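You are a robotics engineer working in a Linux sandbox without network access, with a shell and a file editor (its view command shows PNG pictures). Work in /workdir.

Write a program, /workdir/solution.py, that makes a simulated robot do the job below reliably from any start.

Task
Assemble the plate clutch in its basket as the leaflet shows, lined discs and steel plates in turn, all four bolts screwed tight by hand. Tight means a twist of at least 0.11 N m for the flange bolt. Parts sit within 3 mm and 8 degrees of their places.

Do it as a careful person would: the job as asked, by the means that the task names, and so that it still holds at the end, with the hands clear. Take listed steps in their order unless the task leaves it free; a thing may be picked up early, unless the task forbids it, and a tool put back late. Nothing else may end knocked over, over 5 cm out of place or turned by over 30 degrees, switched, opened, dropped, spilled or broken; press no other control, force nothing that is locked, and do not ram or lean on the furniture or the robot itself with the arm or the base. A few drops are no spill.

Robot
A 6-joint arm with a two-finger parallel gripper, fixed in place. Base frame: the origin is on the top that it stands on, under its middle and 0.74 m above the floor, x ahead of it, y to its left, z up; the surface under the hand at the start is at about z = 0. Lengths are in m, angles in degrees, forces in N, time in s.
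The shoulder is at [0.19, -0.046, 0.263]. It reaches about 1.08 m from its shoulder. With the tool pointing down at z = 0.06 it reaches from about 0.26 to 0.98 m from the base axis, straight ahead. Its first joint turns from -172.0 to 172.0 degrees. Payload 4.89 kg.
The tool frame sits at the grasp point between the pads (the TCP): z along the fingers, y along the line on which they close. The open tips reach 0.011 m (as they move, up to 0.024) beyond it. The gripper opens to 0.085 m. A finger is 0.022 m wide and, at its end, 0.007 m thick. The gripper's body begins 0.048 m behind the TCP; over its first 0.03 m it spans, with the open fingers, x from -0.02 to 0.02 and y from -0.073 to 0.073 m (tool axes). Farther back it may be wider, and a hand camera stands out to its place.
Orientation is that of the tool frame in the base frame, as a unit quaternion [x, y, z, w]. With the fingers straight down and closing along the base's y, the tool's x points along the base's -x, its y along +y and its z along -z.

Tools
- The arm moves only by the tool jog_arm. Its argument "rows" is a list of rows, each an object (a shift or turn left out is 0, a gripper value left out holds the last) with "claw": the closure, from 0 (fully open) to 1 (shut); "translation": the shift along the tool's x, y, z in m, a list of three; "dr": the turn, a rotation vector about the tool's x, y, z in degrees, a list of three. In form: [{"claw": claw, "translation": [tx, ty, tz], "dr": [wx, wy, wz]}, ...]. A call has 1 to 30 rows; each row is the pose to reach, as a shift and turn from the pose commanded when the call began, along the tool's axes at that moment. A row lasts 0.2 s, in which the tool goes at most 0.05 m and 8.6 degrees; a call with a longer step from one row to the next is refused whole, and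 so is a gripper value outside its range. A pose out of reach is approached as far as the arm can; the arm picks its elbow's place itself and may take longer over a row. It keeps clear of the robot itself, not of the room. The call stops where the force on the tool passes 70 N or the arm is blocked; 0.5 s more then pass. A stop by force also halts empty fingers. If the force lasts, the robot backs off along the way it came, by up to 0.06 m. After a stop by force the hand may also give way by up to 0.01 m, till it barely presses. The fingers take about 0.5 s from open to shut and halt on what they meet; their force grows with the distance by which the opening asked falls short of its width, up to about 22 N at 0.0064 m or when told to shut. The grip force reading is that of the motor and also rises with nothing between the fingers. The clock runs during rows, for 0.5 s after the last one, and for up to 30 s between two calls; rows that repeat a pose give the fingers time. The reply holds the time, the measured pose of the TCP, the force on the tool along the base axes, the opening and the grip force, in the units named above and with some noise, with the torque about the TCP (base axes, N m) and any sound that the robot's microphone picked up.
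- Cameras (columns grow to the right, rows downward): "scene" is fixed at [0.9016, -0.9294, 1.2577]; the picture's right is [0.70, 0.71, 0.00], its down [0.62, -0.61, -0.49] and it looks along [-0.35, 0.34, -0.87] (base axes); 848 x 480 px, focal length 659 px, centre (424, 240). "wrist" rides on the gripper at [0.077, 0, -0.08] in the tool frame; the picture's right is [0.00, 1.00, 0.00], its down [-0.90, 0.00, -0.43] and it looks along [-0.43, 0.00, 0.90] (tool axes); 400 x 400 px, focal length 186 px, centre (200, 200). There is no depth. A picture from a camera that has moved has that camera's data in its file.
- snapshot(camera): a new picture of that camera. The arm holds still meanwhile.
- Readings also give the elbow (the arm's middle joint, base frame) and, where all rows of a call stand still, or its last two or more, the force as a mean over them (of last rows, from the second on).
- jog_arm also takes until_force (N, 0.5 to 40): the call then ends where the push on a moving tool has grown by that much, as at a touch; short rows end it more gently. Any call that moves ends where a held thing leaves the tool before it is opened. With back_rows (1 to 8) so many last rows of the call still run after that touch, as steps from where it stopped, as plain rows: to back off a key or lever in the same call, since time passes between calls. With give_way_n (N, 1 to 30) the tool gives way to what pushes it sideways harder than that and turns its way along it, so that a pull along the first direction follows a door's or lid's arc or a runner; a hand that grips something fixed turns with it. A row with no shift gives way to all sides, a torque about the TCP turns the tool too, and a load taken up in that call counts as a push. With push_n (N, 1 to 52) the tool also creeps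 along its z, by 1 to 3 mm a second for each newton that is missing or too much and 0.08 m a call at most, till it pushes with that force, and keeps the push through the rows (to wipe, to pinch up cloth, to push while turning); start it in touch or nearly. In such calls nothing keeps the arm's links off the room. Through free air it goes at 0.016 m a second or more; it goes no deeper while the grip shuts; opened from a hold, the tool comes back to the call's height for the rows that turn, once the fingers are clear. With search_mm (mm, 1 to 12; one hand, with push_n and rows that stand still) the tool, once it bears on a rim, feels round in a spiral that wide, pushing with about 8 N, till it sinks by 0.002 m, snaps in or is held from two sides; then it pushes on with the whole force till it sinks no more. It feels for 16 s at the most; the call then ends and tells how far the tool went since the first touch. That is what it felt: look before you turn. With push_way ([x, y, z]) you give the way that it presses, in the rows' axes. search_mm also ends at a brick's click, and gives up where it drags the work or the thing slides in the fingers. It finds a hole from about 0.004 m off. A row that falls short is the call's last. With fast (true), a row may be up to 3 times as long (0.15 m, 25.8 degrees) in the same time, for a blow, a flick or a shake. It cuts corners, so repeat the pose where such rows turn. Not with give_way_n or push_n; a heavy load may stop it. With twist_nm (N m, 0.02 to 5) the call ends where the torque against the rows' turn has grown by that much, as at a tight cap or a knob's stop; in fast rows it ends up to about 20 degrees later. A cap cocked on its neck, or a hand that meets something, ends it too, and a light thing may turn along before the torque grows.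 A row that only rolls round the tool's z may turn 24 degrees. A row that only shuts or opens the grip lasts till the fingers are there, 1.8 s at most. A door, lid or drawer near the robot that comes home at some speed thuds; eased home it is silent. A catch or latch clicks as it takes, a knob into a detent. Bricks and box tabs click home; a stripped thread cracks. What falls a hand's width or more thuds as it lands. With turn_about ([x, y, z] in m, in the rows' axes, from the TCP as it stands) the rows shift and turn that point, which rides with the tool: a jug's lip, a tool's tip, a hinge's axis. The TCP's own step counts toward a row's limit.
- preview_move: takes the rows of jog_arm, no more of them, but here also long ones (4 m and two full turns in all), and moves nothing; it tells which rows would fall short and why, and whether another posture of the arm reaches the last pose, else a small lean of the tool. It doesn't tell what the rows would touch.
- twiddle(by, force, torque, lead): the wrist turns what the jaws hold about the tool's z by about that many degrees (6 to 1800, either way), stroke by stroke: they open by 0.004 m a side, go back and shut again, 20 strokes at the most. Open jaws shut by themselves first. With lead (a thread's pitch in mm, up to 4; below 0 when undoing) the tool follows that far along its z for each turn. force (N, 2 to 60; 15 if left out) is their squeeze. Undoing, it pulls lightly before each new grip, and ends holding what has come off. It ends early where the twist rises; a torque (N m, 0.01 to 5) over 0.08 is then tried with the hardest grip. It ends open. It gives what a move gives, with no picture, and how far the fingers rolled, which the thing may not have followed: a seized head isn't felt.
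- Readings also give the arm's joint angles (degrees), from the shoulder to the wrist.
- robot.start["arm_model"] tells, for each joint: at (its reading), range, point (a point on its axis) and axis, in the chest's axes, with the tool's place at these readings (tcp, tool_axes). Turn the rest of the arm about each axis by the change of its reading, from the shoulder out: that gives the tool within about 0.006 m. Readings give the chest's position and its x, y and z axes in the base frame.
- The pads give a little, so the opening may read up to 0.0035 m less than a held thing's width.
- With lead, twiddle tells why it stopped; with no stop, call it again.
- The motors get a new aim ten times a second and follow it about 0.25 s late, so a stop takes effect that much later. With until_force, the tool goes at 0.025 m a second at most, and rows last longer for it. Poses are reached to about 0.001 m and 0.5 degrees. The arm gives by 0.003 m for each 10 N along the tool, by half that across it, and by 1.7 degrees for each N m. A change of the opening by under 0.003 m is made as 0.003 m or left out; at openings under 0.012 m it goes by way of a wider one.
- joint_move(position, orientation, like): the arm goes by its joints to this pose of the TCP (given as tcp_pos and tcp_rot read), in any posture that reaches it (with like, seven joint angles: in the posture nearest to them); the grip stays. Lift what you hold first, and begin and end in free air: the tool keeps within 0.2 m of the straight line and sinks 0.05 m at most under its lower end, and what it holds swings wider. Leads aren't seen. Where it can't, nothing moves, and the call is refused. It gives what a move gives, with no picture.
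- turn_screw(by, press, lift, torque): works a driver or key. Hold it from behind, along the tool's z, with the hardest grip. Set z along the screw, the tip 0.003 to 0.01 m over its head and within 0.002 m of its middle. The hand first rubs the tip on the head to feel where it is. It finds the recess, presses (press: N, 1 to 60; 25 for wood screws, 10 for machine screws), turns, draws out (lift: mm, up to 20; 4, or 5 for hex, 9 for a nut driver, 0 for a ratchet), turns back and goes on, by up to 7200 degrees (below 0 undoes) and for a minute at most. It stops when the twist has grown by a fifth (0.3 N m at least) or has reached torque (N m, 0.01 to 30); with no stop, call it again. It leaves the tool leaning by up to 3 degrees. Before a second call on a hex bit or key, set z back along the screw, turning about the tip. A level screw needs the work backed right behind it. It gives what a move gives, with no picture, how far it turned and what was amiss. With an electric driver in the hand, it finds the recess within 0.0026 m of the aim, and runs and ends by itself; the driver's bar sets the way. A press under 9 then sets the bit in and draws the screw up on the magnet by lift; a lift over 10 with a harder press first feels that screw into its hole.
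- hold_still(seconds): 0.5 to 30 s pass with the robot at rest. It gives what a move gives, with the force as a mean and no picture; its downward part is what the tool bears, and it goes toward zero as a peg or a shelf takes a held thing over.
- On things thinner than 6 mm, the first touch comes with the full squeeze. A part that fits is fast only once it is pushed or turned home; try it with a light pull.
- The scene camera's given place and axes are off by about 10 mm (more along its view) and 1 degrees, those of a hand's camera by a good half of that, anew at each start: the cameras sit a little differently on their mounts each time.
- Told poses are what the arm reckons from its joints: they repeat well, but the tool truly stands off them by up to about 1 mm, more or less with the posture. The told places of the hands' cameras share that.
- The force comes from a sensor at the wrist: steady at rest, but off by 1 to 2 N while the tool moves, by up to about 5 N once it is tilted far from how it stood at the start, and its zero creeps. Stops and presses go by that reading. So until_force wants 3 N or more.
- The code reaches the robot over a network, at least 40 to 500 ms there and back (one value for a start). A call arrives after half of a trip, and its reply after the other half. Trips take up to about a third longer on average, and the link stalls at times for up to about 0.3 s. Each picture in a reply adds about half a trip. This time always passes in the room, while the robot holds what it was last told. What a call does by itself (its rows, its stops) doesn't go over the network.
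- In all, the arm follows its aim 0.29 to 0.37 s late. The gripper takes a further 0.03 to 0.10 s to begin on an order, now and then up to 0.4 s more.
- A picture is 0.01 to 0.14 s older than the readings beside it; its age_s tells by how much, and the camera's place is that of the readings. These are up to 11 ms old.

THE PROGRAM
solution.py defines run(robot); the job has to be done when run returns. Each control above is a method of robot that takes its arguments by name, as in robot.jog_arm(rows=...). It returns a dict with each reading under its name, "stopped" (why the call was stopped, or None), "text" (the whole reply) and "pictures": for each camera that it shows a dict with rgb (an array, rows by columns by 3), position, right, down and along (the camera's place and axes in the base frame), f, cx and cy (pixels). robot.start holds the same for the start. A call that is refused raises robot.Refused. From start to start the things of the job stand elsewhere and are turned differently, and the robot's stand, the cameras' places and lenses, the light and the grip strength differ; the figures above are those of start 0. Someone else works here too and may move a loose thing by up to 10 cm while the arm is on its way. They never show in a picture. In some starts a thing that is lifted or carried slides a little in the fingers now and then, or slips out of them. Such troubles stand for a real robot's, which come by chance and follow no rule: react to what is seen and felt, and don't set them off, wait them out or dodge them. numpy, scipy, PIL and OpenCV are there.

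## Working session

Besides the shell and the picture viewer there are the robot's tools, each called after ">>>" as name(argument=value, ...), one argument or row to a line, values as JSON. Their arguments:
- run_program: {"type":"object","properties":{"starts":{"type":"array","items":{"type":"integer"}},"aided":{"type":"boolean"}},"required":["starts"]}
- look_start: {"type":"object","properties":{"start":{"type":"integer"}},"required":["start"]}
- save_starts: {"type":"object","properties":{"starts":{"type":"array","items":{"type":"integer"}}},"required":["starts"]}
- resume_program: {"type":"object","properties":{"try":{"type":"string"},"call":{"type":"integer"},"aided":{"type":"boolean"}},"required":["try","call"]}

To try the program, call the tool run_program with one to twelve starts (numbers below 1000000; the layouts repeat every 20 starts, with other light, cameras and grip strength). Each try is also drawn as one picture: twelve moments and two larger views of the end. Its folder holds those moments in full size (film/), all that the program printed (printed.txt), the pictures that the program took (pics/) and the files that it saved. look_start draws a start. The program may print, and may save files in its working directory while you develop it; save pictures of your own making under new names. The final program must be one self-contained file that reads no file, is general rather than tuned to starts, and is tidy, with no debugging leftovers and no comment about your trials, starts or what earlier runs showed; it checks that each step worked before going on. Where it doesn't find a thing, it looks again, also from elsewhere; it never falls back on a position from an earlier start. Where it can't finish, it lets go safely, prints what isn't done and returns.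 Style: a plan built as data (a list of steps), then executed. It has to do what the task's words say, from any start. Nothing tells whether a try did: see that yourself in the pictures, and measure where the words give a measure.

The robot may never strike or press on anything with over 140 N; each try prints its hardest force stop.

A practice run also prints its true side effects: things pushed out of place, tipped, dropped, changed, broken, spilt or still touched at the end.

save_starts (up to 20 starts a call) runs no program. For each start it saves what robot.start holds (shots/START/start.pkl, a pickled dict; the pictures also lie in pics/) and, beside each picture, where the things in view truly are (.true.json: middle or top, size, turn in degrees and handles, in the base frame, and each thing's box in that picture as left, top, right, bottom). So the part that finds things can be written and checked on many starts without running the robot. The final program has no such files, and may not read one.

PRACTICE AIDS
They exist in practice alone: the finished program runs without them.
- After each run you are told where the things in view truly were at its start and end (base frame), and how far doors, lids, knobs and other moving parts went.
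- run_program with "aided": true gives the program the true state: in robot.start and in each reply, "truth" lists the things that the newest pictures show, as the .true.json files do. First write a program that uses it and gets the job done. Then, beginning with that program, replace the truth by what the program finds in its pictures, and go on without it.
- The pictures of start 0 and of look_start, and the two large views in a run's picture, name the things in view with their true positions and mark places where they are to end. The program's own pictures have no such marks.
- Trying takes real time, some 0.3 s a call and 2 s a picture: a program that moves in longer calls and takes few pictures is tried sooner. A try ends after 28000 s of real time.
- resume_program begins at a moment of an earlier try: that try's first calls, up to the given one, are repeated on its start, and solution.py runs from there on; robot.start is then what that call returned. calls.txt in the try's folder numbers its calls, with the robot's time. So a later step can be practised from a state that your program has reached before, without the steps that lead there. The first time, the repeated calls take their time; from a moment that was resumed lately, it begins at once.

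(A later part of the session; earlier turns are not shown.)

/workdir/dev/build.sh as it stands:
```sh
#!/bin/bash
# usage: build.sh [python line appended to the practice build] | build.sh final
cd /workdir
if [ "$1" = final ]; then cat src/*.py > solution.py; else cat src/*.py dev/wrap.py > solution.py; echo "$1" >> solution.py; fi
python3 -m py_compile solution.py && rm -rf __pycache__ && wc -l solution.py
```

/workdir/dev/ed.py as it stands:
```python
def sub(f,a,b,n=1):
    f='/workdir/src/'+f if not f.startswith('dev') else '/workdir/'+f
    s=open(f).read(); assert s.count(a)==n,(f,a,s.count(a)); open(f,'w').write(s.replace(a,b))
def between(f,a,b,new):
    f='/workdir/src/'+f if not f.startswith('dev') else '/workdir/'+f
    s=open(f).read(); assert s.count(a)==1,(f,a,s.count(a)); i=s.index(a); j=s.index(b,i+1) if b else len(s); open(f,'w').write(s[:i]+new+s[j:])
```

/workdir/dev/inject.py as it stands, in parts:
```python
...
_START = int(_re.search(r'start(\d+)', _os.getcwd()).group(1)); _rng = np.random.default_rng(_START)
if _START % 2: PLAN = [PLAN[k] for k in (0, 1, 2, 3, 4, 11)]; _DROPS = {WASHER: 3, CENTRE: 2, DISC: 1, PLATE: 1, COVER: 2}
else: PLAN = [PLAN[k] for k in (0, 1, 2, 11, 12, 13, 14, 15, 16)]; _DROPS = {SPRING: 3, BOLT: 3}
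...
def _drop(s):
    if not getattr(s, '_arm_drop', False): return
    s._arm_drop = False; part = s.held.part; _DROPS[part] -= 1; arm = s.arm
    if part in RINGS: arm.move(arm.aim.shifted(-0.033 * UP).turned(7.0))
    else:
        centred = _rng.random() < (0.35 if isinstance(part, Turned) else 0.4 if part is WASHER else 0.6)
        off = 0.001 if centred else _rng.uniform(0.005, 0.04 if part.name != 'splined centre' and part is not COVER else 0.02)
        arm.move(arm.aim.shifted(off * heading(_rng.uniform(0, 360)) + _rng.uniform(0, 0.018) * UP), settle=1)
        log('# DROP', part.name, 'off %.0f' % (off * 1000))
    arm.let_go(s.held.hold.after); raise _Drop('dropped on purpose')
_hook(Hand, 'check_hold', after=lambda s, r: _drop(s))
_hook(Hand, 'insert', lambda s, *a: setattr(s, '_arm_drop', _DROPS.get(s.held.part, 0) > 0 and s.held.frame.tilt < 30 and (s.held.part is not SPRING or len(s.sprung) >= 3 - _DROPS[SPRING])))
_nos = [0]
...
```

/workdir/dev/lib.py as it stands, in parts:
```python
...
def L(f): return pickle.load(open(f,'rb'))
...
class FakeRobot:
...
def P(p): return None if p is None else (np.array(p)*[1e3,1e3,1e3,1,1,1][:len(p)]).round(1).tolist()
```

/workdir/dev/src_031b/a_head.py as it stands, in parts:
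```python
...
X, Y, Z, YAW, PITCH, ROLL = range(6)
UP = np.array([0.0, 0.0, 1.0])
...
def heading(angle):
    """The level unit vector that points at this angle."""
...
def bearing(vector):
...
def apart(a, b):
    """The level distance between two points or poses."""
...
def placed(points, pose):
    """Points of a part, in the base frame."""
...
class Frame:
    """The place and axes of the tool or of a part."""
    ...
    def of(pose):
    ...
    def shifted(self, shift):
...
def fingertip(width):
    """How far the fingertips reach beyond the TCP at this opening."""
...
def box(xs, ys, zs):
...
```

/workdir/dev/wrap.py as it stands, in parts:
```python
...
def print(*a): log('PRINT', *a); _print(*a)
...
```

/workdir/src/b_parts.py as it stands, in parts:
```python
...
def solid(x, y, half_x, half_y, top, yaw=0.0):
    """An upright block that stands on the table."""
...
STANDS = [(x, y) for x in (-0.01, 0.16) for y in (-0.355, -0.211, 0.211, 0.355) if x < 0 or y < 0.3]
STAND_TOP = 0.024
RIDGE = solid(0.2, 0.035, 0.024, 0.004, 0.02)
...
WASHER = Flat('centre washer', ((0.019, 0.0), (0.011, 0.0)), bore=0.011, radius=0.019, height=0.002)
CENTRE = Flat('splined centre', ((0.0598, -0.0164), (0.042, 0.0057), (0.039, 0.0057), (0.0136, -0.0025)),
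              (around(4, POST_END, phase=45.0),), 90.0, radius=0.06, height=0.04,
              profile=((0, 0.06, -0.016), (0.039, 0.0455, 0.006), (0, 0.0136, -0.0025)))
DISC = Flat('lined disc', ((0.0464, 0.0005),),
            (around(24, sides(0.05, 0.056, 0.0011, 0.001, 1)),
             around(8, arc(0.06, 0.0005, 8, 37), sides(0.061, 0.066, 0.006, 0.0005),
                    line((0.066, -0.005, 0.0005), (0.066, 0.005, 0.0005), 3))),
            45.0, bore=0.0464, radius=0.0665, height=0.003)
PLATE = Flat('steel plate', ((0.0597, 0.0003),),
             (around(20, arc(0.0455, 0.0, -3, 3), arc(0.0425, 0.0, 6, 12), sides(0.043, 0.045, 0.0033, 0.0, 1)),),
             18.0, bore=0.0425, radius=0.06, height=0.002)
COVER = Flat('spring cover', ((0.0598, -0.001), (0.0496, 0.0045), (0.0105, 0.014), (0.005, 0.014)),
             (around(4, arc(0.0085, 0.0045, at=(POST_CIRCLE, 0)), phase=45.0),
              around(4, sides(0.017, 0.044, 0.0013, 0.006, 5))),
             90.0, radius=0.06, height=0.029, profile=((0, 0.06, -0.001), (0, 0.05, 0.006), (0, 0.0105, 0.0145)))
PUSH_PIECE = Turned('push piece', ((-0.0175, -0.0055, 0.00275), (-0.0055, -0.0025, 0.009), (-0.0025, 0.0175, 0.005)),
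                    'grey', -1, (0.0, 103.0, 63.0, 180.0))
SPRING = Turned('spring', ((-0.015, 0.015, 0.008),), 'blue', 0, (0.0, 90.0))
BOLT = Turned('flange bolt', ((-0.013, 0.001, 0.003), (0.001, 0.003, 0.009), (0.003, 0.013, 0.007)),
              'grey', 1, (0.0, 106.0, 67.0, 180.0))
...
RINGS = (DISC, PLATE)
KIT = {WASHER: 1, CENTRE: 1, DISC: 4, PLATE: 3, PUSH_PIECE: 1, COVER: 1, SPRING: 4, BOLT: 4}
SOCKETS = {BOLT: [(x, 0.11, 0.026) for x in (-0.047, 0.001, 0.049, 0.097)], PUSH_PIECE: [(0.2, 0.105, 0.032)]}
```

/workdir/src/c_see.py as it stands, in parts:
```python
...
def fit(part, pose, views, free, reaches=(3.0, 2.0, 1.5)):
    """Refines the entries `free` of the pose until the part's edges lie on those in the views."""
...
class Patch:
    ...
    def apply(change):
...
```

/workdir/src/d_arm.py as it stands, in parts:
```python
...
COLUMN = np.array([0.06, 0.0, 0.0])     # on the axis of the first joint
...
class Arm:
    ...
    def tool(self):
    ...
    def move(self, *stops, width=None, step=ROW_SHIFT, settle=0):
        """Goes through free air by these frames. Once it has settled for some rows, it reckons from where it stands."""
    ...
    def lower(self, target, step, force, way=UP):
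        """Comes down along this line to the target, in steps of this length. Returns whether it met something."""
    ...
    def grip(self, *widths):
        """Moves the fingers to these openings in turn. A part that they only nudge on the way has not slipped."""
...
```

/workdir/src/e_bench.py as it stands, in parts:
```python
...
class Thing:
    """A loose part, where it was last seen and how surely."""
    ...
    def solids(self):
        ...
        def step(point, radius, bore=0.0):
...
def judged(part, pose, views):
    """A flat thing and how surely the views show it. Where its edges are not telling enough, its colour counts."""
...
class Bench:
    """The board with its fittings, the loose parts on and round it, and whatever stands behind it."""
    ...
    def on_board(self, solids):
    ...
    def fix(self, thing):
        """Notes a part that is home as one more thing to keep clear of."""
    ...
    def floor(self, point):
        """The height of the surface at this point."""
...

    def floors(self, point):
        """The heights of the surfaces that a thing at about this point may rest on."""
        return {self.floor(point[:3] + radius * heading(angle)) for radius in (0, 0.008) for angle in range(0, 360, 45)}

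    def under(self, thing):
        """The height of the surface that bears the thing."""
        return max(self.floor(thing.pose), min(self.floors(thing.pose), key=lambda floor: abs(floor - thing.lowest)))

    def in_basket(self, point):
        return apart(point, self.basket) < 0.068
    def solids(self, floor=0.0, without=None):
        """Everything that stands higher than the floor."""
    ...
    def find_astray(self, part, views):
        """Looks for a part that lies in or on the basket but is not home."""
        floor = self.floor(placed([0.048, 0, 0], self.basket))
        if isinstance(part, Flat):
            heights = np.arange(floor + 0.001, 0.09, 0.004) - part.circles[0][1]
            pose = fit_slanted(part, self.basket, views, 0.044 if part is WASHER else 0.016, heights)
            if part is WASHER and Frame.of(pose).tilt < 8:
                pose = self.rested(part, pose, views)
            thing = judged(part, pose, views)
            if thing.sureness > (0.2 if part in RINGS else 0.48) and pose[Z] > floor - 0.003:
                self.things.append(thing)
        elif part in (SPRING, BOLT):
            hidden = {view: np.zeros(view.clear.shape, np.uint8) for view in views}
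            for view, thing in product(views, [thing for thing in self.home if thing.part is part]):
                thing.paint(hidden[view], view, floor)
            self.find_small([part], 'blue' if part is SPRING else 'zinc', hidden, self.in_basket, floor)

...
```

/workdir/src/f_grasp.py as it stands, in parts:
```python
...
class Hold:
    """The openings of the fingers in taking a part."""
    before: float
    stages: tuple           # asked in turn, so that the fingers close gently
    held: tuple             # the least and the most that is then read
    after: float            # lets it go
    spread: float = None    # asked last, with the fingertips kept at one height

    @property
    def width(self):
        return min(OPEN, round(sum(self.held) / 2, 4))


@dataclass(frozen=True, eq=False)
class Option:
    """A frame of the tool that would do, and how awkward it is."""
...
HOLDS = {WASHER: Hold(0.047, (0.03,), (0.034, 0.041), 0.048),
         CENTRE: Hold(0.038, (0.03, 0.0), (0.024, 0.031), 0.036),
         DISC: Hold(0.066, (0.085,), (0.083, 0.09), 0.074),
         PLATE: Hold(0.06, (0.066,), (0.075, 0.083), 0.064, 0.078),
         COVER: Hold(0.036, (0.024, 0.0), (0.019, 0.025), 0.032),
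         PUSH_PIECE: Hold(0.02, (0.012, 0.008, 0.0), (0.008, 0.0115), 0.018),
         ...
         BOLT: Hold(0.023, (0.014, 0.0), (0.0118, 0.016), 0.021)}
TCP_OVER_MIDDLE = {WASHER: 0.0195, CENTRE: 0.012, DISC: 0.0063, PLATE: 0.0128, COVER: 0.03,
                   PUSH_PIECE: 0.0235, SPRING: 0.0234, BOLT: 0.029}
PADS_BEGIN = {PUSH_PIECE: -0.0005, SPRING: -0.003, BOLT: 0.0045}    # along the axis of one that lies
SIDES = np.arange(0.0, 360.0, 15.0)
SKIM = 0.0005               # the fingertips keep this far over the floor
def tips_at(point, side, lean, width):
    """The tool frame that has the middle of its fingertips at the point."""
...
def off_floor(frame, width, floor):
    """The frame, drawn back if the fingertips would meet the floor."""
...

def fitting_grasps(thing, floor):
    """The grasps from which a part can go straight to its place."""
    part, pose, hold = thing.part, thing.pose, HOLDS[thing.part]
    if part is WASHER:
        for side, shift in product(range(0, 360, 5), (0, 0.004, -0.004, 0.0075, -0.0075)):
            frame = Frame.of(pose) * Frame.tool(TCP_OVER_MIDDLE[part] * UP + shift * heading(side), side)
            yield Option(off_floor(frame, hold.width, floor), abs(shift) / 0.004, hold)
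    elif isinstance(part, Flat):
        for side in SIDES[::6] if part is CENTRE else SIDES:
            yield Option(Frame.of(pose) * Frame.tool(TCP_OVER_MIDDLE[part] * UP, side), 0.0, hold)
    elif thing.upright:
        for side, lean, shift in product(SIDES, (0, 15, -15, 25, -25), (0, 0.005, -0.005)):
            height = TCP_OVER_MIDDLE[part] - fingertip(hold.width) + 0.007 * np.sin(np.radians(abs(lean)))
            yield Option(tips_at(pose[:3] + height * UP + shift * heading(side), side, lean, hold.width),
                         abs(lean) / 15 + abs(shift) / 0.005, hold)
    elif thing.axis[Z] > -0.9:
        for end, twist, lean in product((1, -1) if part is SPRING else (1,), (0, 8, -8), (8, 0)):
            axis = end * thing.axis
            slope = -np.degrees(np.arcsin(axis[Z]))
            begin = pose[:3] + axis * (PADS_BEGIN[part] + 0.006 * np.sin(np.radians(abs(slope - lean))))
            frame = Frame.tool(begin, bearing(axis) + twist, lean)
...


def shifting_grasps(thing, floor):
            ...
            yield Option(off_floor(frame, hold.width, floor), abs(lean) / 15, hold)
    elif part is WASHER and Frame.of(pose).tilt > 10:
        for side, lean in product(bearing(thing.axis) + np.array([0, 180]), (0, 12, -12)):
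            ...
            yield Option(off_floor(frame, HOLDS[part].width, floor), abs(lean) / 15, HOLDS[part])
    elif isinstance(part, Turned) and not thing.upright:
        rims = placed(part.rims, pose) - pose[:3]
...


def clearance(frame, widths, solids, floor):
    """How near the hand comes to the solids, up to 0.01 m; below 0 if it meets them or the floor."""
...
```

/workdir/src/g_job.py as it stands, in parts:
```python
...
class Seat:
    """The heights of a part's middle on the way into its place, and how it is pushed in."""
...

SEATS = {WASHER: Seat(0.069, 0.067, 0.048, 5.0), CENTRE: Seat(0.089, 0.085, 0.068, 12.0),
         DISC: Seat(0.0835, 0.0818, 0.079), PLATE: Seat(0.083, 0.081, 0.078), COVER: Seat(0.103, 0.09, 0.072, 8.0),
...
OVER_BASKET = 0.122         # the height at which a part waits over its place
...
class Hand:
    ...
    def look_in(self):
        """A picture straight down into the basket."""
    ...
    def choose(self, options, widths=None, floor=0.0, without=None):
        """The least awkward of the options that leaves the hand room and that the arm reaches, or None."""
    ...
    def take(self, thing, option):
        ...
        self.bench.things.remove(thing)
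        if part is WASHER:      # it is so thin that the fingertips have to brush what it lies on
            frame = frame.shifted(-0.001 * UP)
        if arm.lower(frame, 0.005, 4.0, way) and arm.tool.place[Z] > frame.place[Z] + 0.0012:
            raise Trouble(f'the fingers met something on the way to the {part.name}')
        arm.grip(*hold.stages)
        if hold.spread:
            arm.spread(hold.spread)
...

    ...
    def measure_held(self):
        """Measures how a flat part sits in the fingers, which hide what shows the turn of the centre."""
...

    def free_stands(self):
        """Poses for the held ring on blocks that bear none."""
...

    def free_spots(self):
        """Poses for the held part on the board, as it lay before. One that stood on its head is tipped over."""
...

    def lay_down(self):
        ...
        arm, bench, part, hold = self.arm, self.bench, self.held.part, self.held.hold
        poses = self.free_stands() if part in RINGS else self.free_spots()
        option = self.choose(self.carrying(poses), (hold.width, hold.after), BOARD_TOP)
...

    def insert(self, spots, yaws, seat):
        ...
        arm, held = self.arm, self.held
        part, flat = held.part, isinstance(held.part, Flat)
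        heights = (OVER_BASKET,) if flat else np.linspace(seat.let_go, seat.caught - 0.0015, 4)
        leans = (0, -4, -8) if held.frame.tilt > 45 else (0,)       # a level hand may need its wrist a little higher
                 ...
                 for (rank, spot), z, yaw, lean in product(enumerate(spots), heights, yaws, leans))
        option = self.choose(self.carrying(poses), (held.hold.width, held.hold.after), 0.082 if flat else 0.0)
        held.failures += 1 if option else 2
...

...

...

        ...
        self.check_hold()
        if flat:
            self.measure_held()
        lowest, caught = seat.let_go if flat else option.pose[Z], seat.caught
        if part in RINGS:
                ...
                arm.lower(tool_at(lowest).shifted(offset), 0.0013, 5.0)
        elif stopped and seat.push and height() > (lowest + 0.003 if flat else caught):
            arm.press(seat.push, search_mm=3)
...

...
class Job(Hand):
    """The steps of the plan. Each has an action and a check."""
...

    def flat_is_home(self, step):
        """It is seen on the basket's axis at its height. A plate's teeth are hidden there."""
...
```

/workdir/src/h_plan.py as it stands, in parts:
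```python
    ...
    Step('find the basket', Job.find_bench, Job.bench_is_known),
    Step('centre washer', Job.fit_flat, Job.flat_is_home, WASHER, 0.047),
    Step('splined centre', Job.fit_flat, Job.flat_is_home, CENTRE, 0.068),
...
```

View /tmp/a.png

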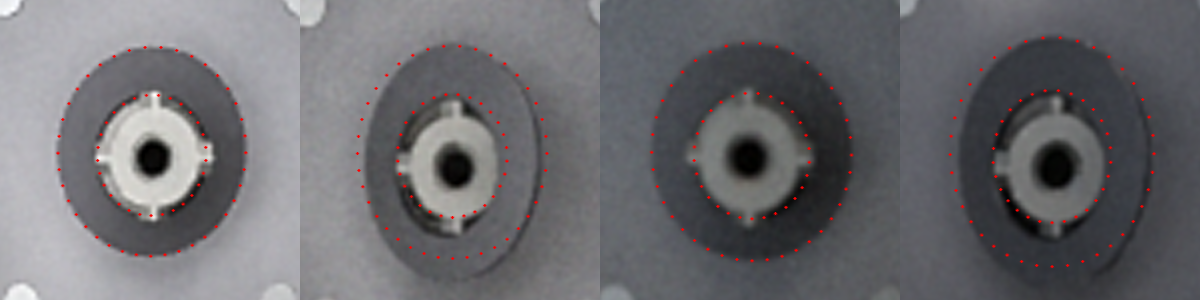

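```bash
cd /workdir; cat > /tmp/e2.py <<'E'
exec(open('dev/ed.py').read())
sub('f_grasp.py', """    spread: float = None    # asked last, with the fingertips kept at one height
""", """    spread: float = None    # asked last, with the fingertips kept at one height
    brushing: bool = False  # the fingers feel for the floor before they close
""")
sub('f_grasp.py', "TCP_OVER_MIDDLE = {WASHER: 0.0195, CENTRE: 0.012, DISC: 0.0063, PLATE: 0.0128, COVER: 0.03,\n                   PUSH_PIECE: 0.0235, SPRING: 0.0234, BOLT: 0.029}",
 "CORNER_HOLD = Hold(0.045, (0.0405, 0.0365, 0.031), (0.034, 0.041), 0.048, brushing=True)\n"
 "TCP_OVER_MIDDLE = {CENTRE: 0.012, DISC: 0.0063, PLATE: 0.0128, COVER: 0.03, PUSH_PIECE: 0.0235, SPRING: 0.0234, BOLT: 0.029}")
between('f_grasp.py', "def fitting_grasps(thing, floor):", "        for side in SIDES[::6]", '''def washer_grasps(thing, floor):
    """It is pinched across a level diameter. One that lies flat is too thin for the rounded ends of the fingers, but
    the corners of leaning fingers get hold of it."""
    pose, axis, hold = thing.pose, thing.axis, HOLDS[WASHER]
    sides = bearing(axis) + np.array([0, 180]) if Frame.of(pose).tilt > 8 else range(0, 360, 5)
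    if pose[Z] > floor + 0.004:
        for side, lean, shift in product(sides, (0, 12, -12, 24, -24), (0, 0.005, -0.005)):
            frame = tips_at(pose[:3] + shift * heading(side) - 0.006 * UP, side, lean, hold.width)
            askew = lean - np.degrees(np.arcsin(axis @ heading(side)))      # the hand's lean once the washer is level
            if -55 < askew < 20:
                yield Option(off_floor(frame, hold.width, floor), (abs(lean) + abs(askew)) / 24 + abs(shift) / 0.005, hold)
    else:
        for side, lean, shift in product(sides, (-45, -38, -52), (0.0005, -0.0015, -0.003)):
            frame = Frame.tool([*pose[:2], floor + SKIM] + shift * heading(side), side, lean)
            yield Option(frame.shifted(-frame.axes.apply([-0.011, 0, fingertip(hold.width)])),
                         abs(lean + 45) / 14 + abs(shift) / 0.002, CORNER_HOLD)


def fitting_grasps(thing, floor):
    """The grasps from which a part can go straight to its place."""
    part, pose, hold = thing.part, thing.pose, HOLDS[thing.part]
    if part is WASHER:
        yield from washer_grasps(thing, floor)
    elif isinstance(part, Flat):
''')
between('f_grasp.py', "    elif part is WASHER and Frame.of(pose).tilt > 10:", "    elif isinstance(part, Turned) and not thing.upright:", "")
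sub('g_job.py', """        if part is WASHER:      # it is so thin that the fingertips have to brush what it lies on
            frame = frame.shifted(-0.001 * UP)
""", "")
sub('g_job.py', """        arm.grip(*hold.stages)
""", """        if hold.brushing:
            arm.lower(frame.shifted(-0.004 * UP), 0.001, 3.0)
        arm.grip(*hold.stages)
""")
sub('g_job.py', "WASHER: Seat(0.069, 0.067, 0.048, 5.0)", "WASHER: Seat(0.069, 0.062, 0.054, 5.0)")
between('g_job.py', "    def free_stands(self):", "    def free_spots(self):", '''    def free_rests(self):
        """Poses for the held ring or washer on blocks that bear nothing."""
        bench, part, lay = self.bench, self.held.part, self.held.taken * self.held.frame
        for spot in placed(RESTS.get(part, np.zeros((0, 3))), bench.basket) + part.height / 2 * UP:
            if all(apart(spot, thing.pose) > part.radius + 0.015 for thing in bench.things) and apart(spot, COLUMN) > 0.3:
                yield from (([*spot, lay.pose[YAW] + turn, 0, 0], apart(spot, lay.place) / 0.3) for turn in SIDES)

''')
sub('g_job.py', "RESTS.get(part, np.zeros((0, 3)))", "RESTS[part]")
sub('g_job.py', "poses = self.free_stands() if part in RINGS else self.free_spots()", "poses = self.free_rests() if part in RESTS else self.free_spots()")
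sub('b_parts.py', "SOCKETS = {BOLT:", "RESTS = {WASHER: [RIDGE[:3]], **{part: [(*stand, STAND_TOP) for stand in STANDS] for part in RINGS}}\nSOCKETS = {BOLT:")
sub('g_job.py', """        part, flat = held.part, isinstance(held.part, Flat)
        heights = (OVER_BASKET,) if flat else np.linspace(seat.let_go, seat.caught - 0.0015, 4)""",
"""        part, wide = held.part, held.part in (CENTRE, COVER, *RINGS)
        heights = (OVER_BASKET,) if wide else np.linspace(seat.let_go, seat.caught - 0.0015, 4)""")
sub('g_job.py', "0.082 if flat else 0.0)", "0.082 if wide else 0.0)")
sub('g_job.py', """        if flat:
            self.measure_held()
        lowest, caught = seat.let_go if flat else option.pose[Z], seat.caught""", """        if isinstance(part, Flat):
            self.measure_held()
        lowest, caught = seat.let_go if wide else option.pose[Z], seat.caught""")
sub('g_job.py', "(lowest + 0.003 if flat else caught)", "(lowest + 0.003 if wide else caught)")
sub('g_job.py', """    def flat_is_home(self, step):""", '''    def washer_is_home(self, step):
        """It is seen as a true circle round the shaft, down on the basket's floor."""
        view, home = self.look_in(), self.bench.basket + [0, 0, step.height, 0, 0, 0]
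        if judged(WASHER, fit(WASHER, home, [view], (X, Y), (2.0, 1.5)), [view]).sureness < 0.58:
            return False
        self.bench.fix(Thing(WASHER, home))
        return True

    def flat_is_home(self, step):''')
sub('h_plan.py', "Job.fit_flat, Job.flat_is_home, WASHER", "Job.fit_flat, Job.washer_is_home, WASHER")
sub('e_bench.py', '''        """The height of the surface that bears the thing."""
''', '''        """The height of the surface that bears the thing."""
        if isinstance(thing.part, Flat) and self.in_basket(thing.pose):
            return self.fill
''')
sub('e_bench.py', '''    def floors(self, point):''', '''    @property
    def fill(self):
        """The height up to which the basket is filled."""
        return self.floor(placed([0.048, 0, 0], self.basket))

    def floors(self, point):''')
sub('e_bench.py', "        floor = self.floor(placed([0.048, 0, 0], self.basket))\n        if isinstance(part, Flat):", "        floor = self.fill\n        if isinstance(part, Flat):")
E
python3 /tmp/e2.py; cat > dev/t13.py <<'E'
from lib import *
import re,time
S=L('runs/032_start141/state01.pkl'); j=Job(FakeRobot(S['basket'])); b=j.bench=Bench(S['basket']); b.walls=b.on_board([solid(-0.5,0,0.01,0.01,0.01)])
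def tr(pose):
    th=Thing(WASHER,np.array(pose,float)); b.things=[th]; t=time.time(); o=j.choose(fitting_grasps(th,b.under(th)),floor=b.under(th),without=th)
    if o:
        f=o.frame; low=f.apply(box((-0.011,0.011),(0,),(fingertip(0.0375),))); low=low[low[:,2].argmin()]
        print(P(th.pose-b.basket),'side %.0f tilt %.0f awk %.1f room %.1f'%(f.side,f.tilt,o.awkward,1000*clearance(f,(o.hold.before,),b.solids(b.under(th),th),0)),P(low-th.pose[:3]),'%.1fs'%(time.time()-t))
    else: print(P(th.pose-b.basket),None,'%.1fs'%(time.time()-t))
for r,a in product((0.031,0.038,0.041,0.0435),(10,200)): tr([*(b.basket[:3]+r*heading(a))[:2],0.0465,0,0,0])
tr([*(b.basket[:2]+[0.004,-0.013]),0.059,0,19.6,46.5]); tr([*(b.basket[:2]+[0.0,0.002]),0.063,0,5,-33])
tr([*placed([0.2,0.035,0.021],b.basket),0,0,0]); tr([*placed([0.12,0.02,0.013],b.basket),0,0,0]); tr([*placed([0.095,0.0,0.013],b.basket),0,0,0])
th=Thing(CENTRE,np.array([289.7e-3+b.basket[0]-0.297,-0.4209,0.0833,-1.7,-13.2,13.9])); b.things=[th]; o=j.choose(fitting_grasps(th,b.under(th)),floor=b.under(th),without=th); print(o and (o.frame.side,o.frame.tilt))
E
python3 dev/t13.py
```

```text
[30.5, 5.4, 46.5, -0.1, 0.0, 0.0] side 5 tilt 45 awk 0.2 room 4.9 [0.5, 0.0, -0.5] 0.1s
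[-29.1, -10.6, 46.5, -0.1, 0.0, 0.0] side 195 tilt 45 awk 0.2 room 4.9 [-0.5, -0.1, -0.5] 0.1s
[37.4, 6.6, 46.5, -0.1, 0.0, 0.0] side 10 tilt 52 awk 0.8 room 3.4 [0.5, 0.1, -0.5] 0.5s
[-35.7, -13.0, 46.5, -0.1, 0.0, 0.0] side 200 tilt 52 awk 0.8 room 3.4 [-0.5, -0.2, -0.5] 0.5s
[40.4, 7.1, 46.5, -0.1, 0.0, 0.0] side 10 tilt 52 awk 1.2 room 2.5 [-1.5, -0.3, -0.5] 0.8s
[-38.5, -14.0, 46.5, -0.1, 0.0, 0.0] side 200 tilt 52 awk 1.2 room 2.5 [1.4, 0.5, -0.5] 0.8s
[42.8, 7.6, 46.5, -0.1, 0.0, 0.0] side 10 tilt 52 awk 2.0 room 1.6 [-3.0, -0.5, -0.5] 0.8s
[-40.9, -14.9, 46.5, -0.1, 0.0, 0.0] side 200 tilt 52 awk 2.0 room 1.6 [2.8, 1.0, -0.5] 0.7s
[4.0, -13.0, 59.0, -0.1, 19.6, 46.5] None 0.0s
[0.0, 2.0, 63.0, -0.1, 5.0, -33.0] side 82 tilt 0 awk 1.4 room 10.0 [-1.5, -10.9, -6.0] 0.0s
[200.0, 35.2, 21.0, -0.1, 0.0, 0.0] side -0 tilt 0 awk 0.0 room 10.0 [-11.0, 0.0, -6.0] 0.1s
[120.0, 20.1, 13.0, -0.1, 0.0, 0.0] side 105 tilt 45 awk 0.2 room 6.2 [-0.1, 0.5, -0.5] 0.1s
[95.0, 0.1, 13.0, -0.1, 0.0, 0.0] side 170 tilt 45 awk 0.2 room 4.4 [-0.5, 0.1, -0.5] 0.1s
(1.5344089724433587, 19.078946217568394)
```

```bash
cd /workdir; python3 - <<'E'
exec(open('dev/ed.py').read())
between('f_grasp.py', "    pose, axis, hold = thing.pose, thing.axis, HOLDS[WASHER]", "    else:\n        for side, lean, shift in product(sides, (-45", '''    pose, axis, hold, sides = thing.pose, thing.axis, HOLDS[WASHER], range(0, 360, 5)
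    if pose[Z] > floor + 0.004:
        for side, lean, shift in product(sides, (0, 12, -12, 24, -24), (0, 0.005, -0.005)):
            frame = tips_at(pose[:3] + shift * heading(side) - 0.006 * UP, side, lean, hold.width)
            slope, skew = np.degrees(np.arcsin([axis @ heading(side), axis @ heading(side + 90)]))
            if -55 < lean - slope < 20 and abs(skew) < 14:
                yield Option(off_floor(frame, hold.width, floor),
                             (abs(lean) + abs(lean - slope)) / 24 + abs(shift) / 0.005 + abs(skew) / 6, hold)
''')
E
python3 dev/t13.py | tail -6
python3 - <<'E'
exec(open('/workdir/dev/ed.py').read())
sub('dev/inject.py', "_DROPS = {WASHER: 3, CENTRE: 2, DISC: 1, PLATE: 1, COVER: 2}", "_DROPS = {WASHER: 3, CENTRE: 2, DISC: 1, PLATE: 1, COVER: 2}")
sub('dev/inject.py', "and s.held.frame.tilt < 30 and", "and (s.held.frame.tilt < 30 or s.held.part is WASHER) and")
sub('dev/inject.py', "        off = 0.001 if centred else _rng.uniform(0.005, 0.04 if part.name != 'splined centre' and part is not COVER else 0.02)\n        arm.move(arm.aim.shifted(off * heading(_rng.uniform(0, 360))", 
"        off = 0.001 if centred else _rng.uniform(0.005, 0.04 if part.name != 'splined centre' and part is not COVER else 0.02)\n        way = _rng.uniform(0, 360)\n        if isinstance(part, Flat) and _DROPS[part] == 0: off, way = _rng.uniform(0.05, 0.16), _rng.uniform(-35, 25)\n        arm.move(arm.aim.shifted(off * heading(way)")
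E
dev/build.sh "$(cat dev/inject.py)"
```

```text
[4.0, -13.0, 59.0, -0.1, 19.6, 46.5] side -65 tilt 0 awk 3.0 room 10.0 [-4.6, 10.0, -6.0] 0.1s
[0.0, 2.0, 63.0, -0.1, 5.0, -33.0] side 80 tilt 0 awk 1.6 room 10.0 [-1.9, -10.8, -6.0] 0.1s
[200.0, 35.2, 21.0, -0.1, 0.0, 0.0] side -0 tilt 0 awk 0.0 room 10.0 [-11.0, 0.0, -6.0] 0.1s
[120.0, 20.1, 13.0, -0.1, 0.0, 0.0] side 105 tilt 45 awk 0.2 room 6.2 [-0.1, 0.5, -0.5] 0.1s
[95.0, 0.1, 13.0, -0.1, 0.0, 0.0] side 170 tilt 45 awk 0.2 room 4.4 [-0.5, 0.1, -0.5] 0.1s
(1.5344089724433587, 19.078946217568394)
2031 solution.py
```

```bash
cd /workdir; wc -l src/*.py; cat dev/inject.py; cat dev/build.sh; ls runs | tail -20
```

```text
  141 src/a_head.py
  162 src/b_parts.py
  329 src/c_see.py
  227 src/d_arm.py
  325 src/e_bench.py
  153 src/f_grasp.py
  513 src/g_job.py
   53 src/h_plan.py
 1903 total

import os as _os, re as _re
_START = int(_re.search(r'start(\d+)', _os.getcwd()).group(1)); _rng = np.random.default_rng(_START)
if _START % 2: PLAN = [PLAN[k] for k in (0, 1, 2, 3, 4, 11)]; _DROPS = {WASHER: 3, CENTRE: 2, DISC: 1, PLATE: 1, COVER: 2}
else: PLAN = [PLAN[k] for k in (0, 1, 2, 11, 12, 13, 14, 15, 16)]; _DROPS = {SPRING: 3, BOLT: 3}
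Job.screw = lambda s, p: log('# would screw')
class _Drop(Slip): pass
def _drop(s):
    if not getattr(s, '_arm_drop', False): return
    s._arm_drop = False; part = s.held.part; _DROPS[part] -= 1; arm = s.arm
    if part in RINGS: arm.move(arm.aim.shifted(-0.033 * UP).turned(7.0))
    else:
        centred = _rng.random() < (0.35 if isinstance(part, Turned) else 0.4 if part is WASHER else 0.6)
        off = 0.001 if centred else _rng.uniform(0.005, 0.04 if part.name != 'splined centre' and part is not COVER else 0.02)
        way = _rng.uniform(0, 360)
        if isinstance(part, Flat) and _DROPS[part] == 0: off, way = _rng.uniform(0.05, 0.16), _rng.uniform(-35, 25)
        arm.move(arm.aim.shifted(off * heading(way) + _rng.uniform(0, 0.018) * UP), settle=1)
        log('# DROP', part.name, 'off %.0f' % (off * 1000))
    arm.let_go(s.held.hold.after); raise _Drop('dropped on purpose')
_hook(Hand, 'check_hold', after=lambda s, r: _drop(s))
_hook(Hand, 'insert', lambda s, *a: setattr(s, '_arm_drop', _DROPS.get(s.held.part, 0) > 0 and (s.held.frame.tilt < 30 or s.held.part is WASHER) and (s.held.part is not SPRING or len(s.sprung) >= 3 - _DROPS[SPRING])))
_nos = [0]
def _rec(s, r, t=None):
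    if isinstance(t, _Drop): s.stale = False
    _nos[0] = _nos[0] + 1 if str(t).startswith('no ') else 0
    if _nos[0] > 1: _nos[0] = 0; raise RuntimeError('giving up')
_hook(Hand, 'recover', after=_rec)
ATTEMPTS = 8
#!/bin/bash
# usage: build.sh [python line appended to the practice build] | build.sh final
cd /workdir
if [ "$1" = final ]; then cat src/*.py > solution.py; else cat src/*.py dev/wrap.py > solution.py; echo "$1" >> solution.py; fi
python3 -m py_compile solution.py && rm -rf __pycache__ && wc -l solution.py
032_start141
032_start142
032_start143
032_start144
032_start147
032_start148
032_start155
032_start158
033_start141
033_start143
033_start145
033_start147
033_start149
033_start155
034_start141
035_start141
036_start141
037_start141
038_start141
039_start141
```

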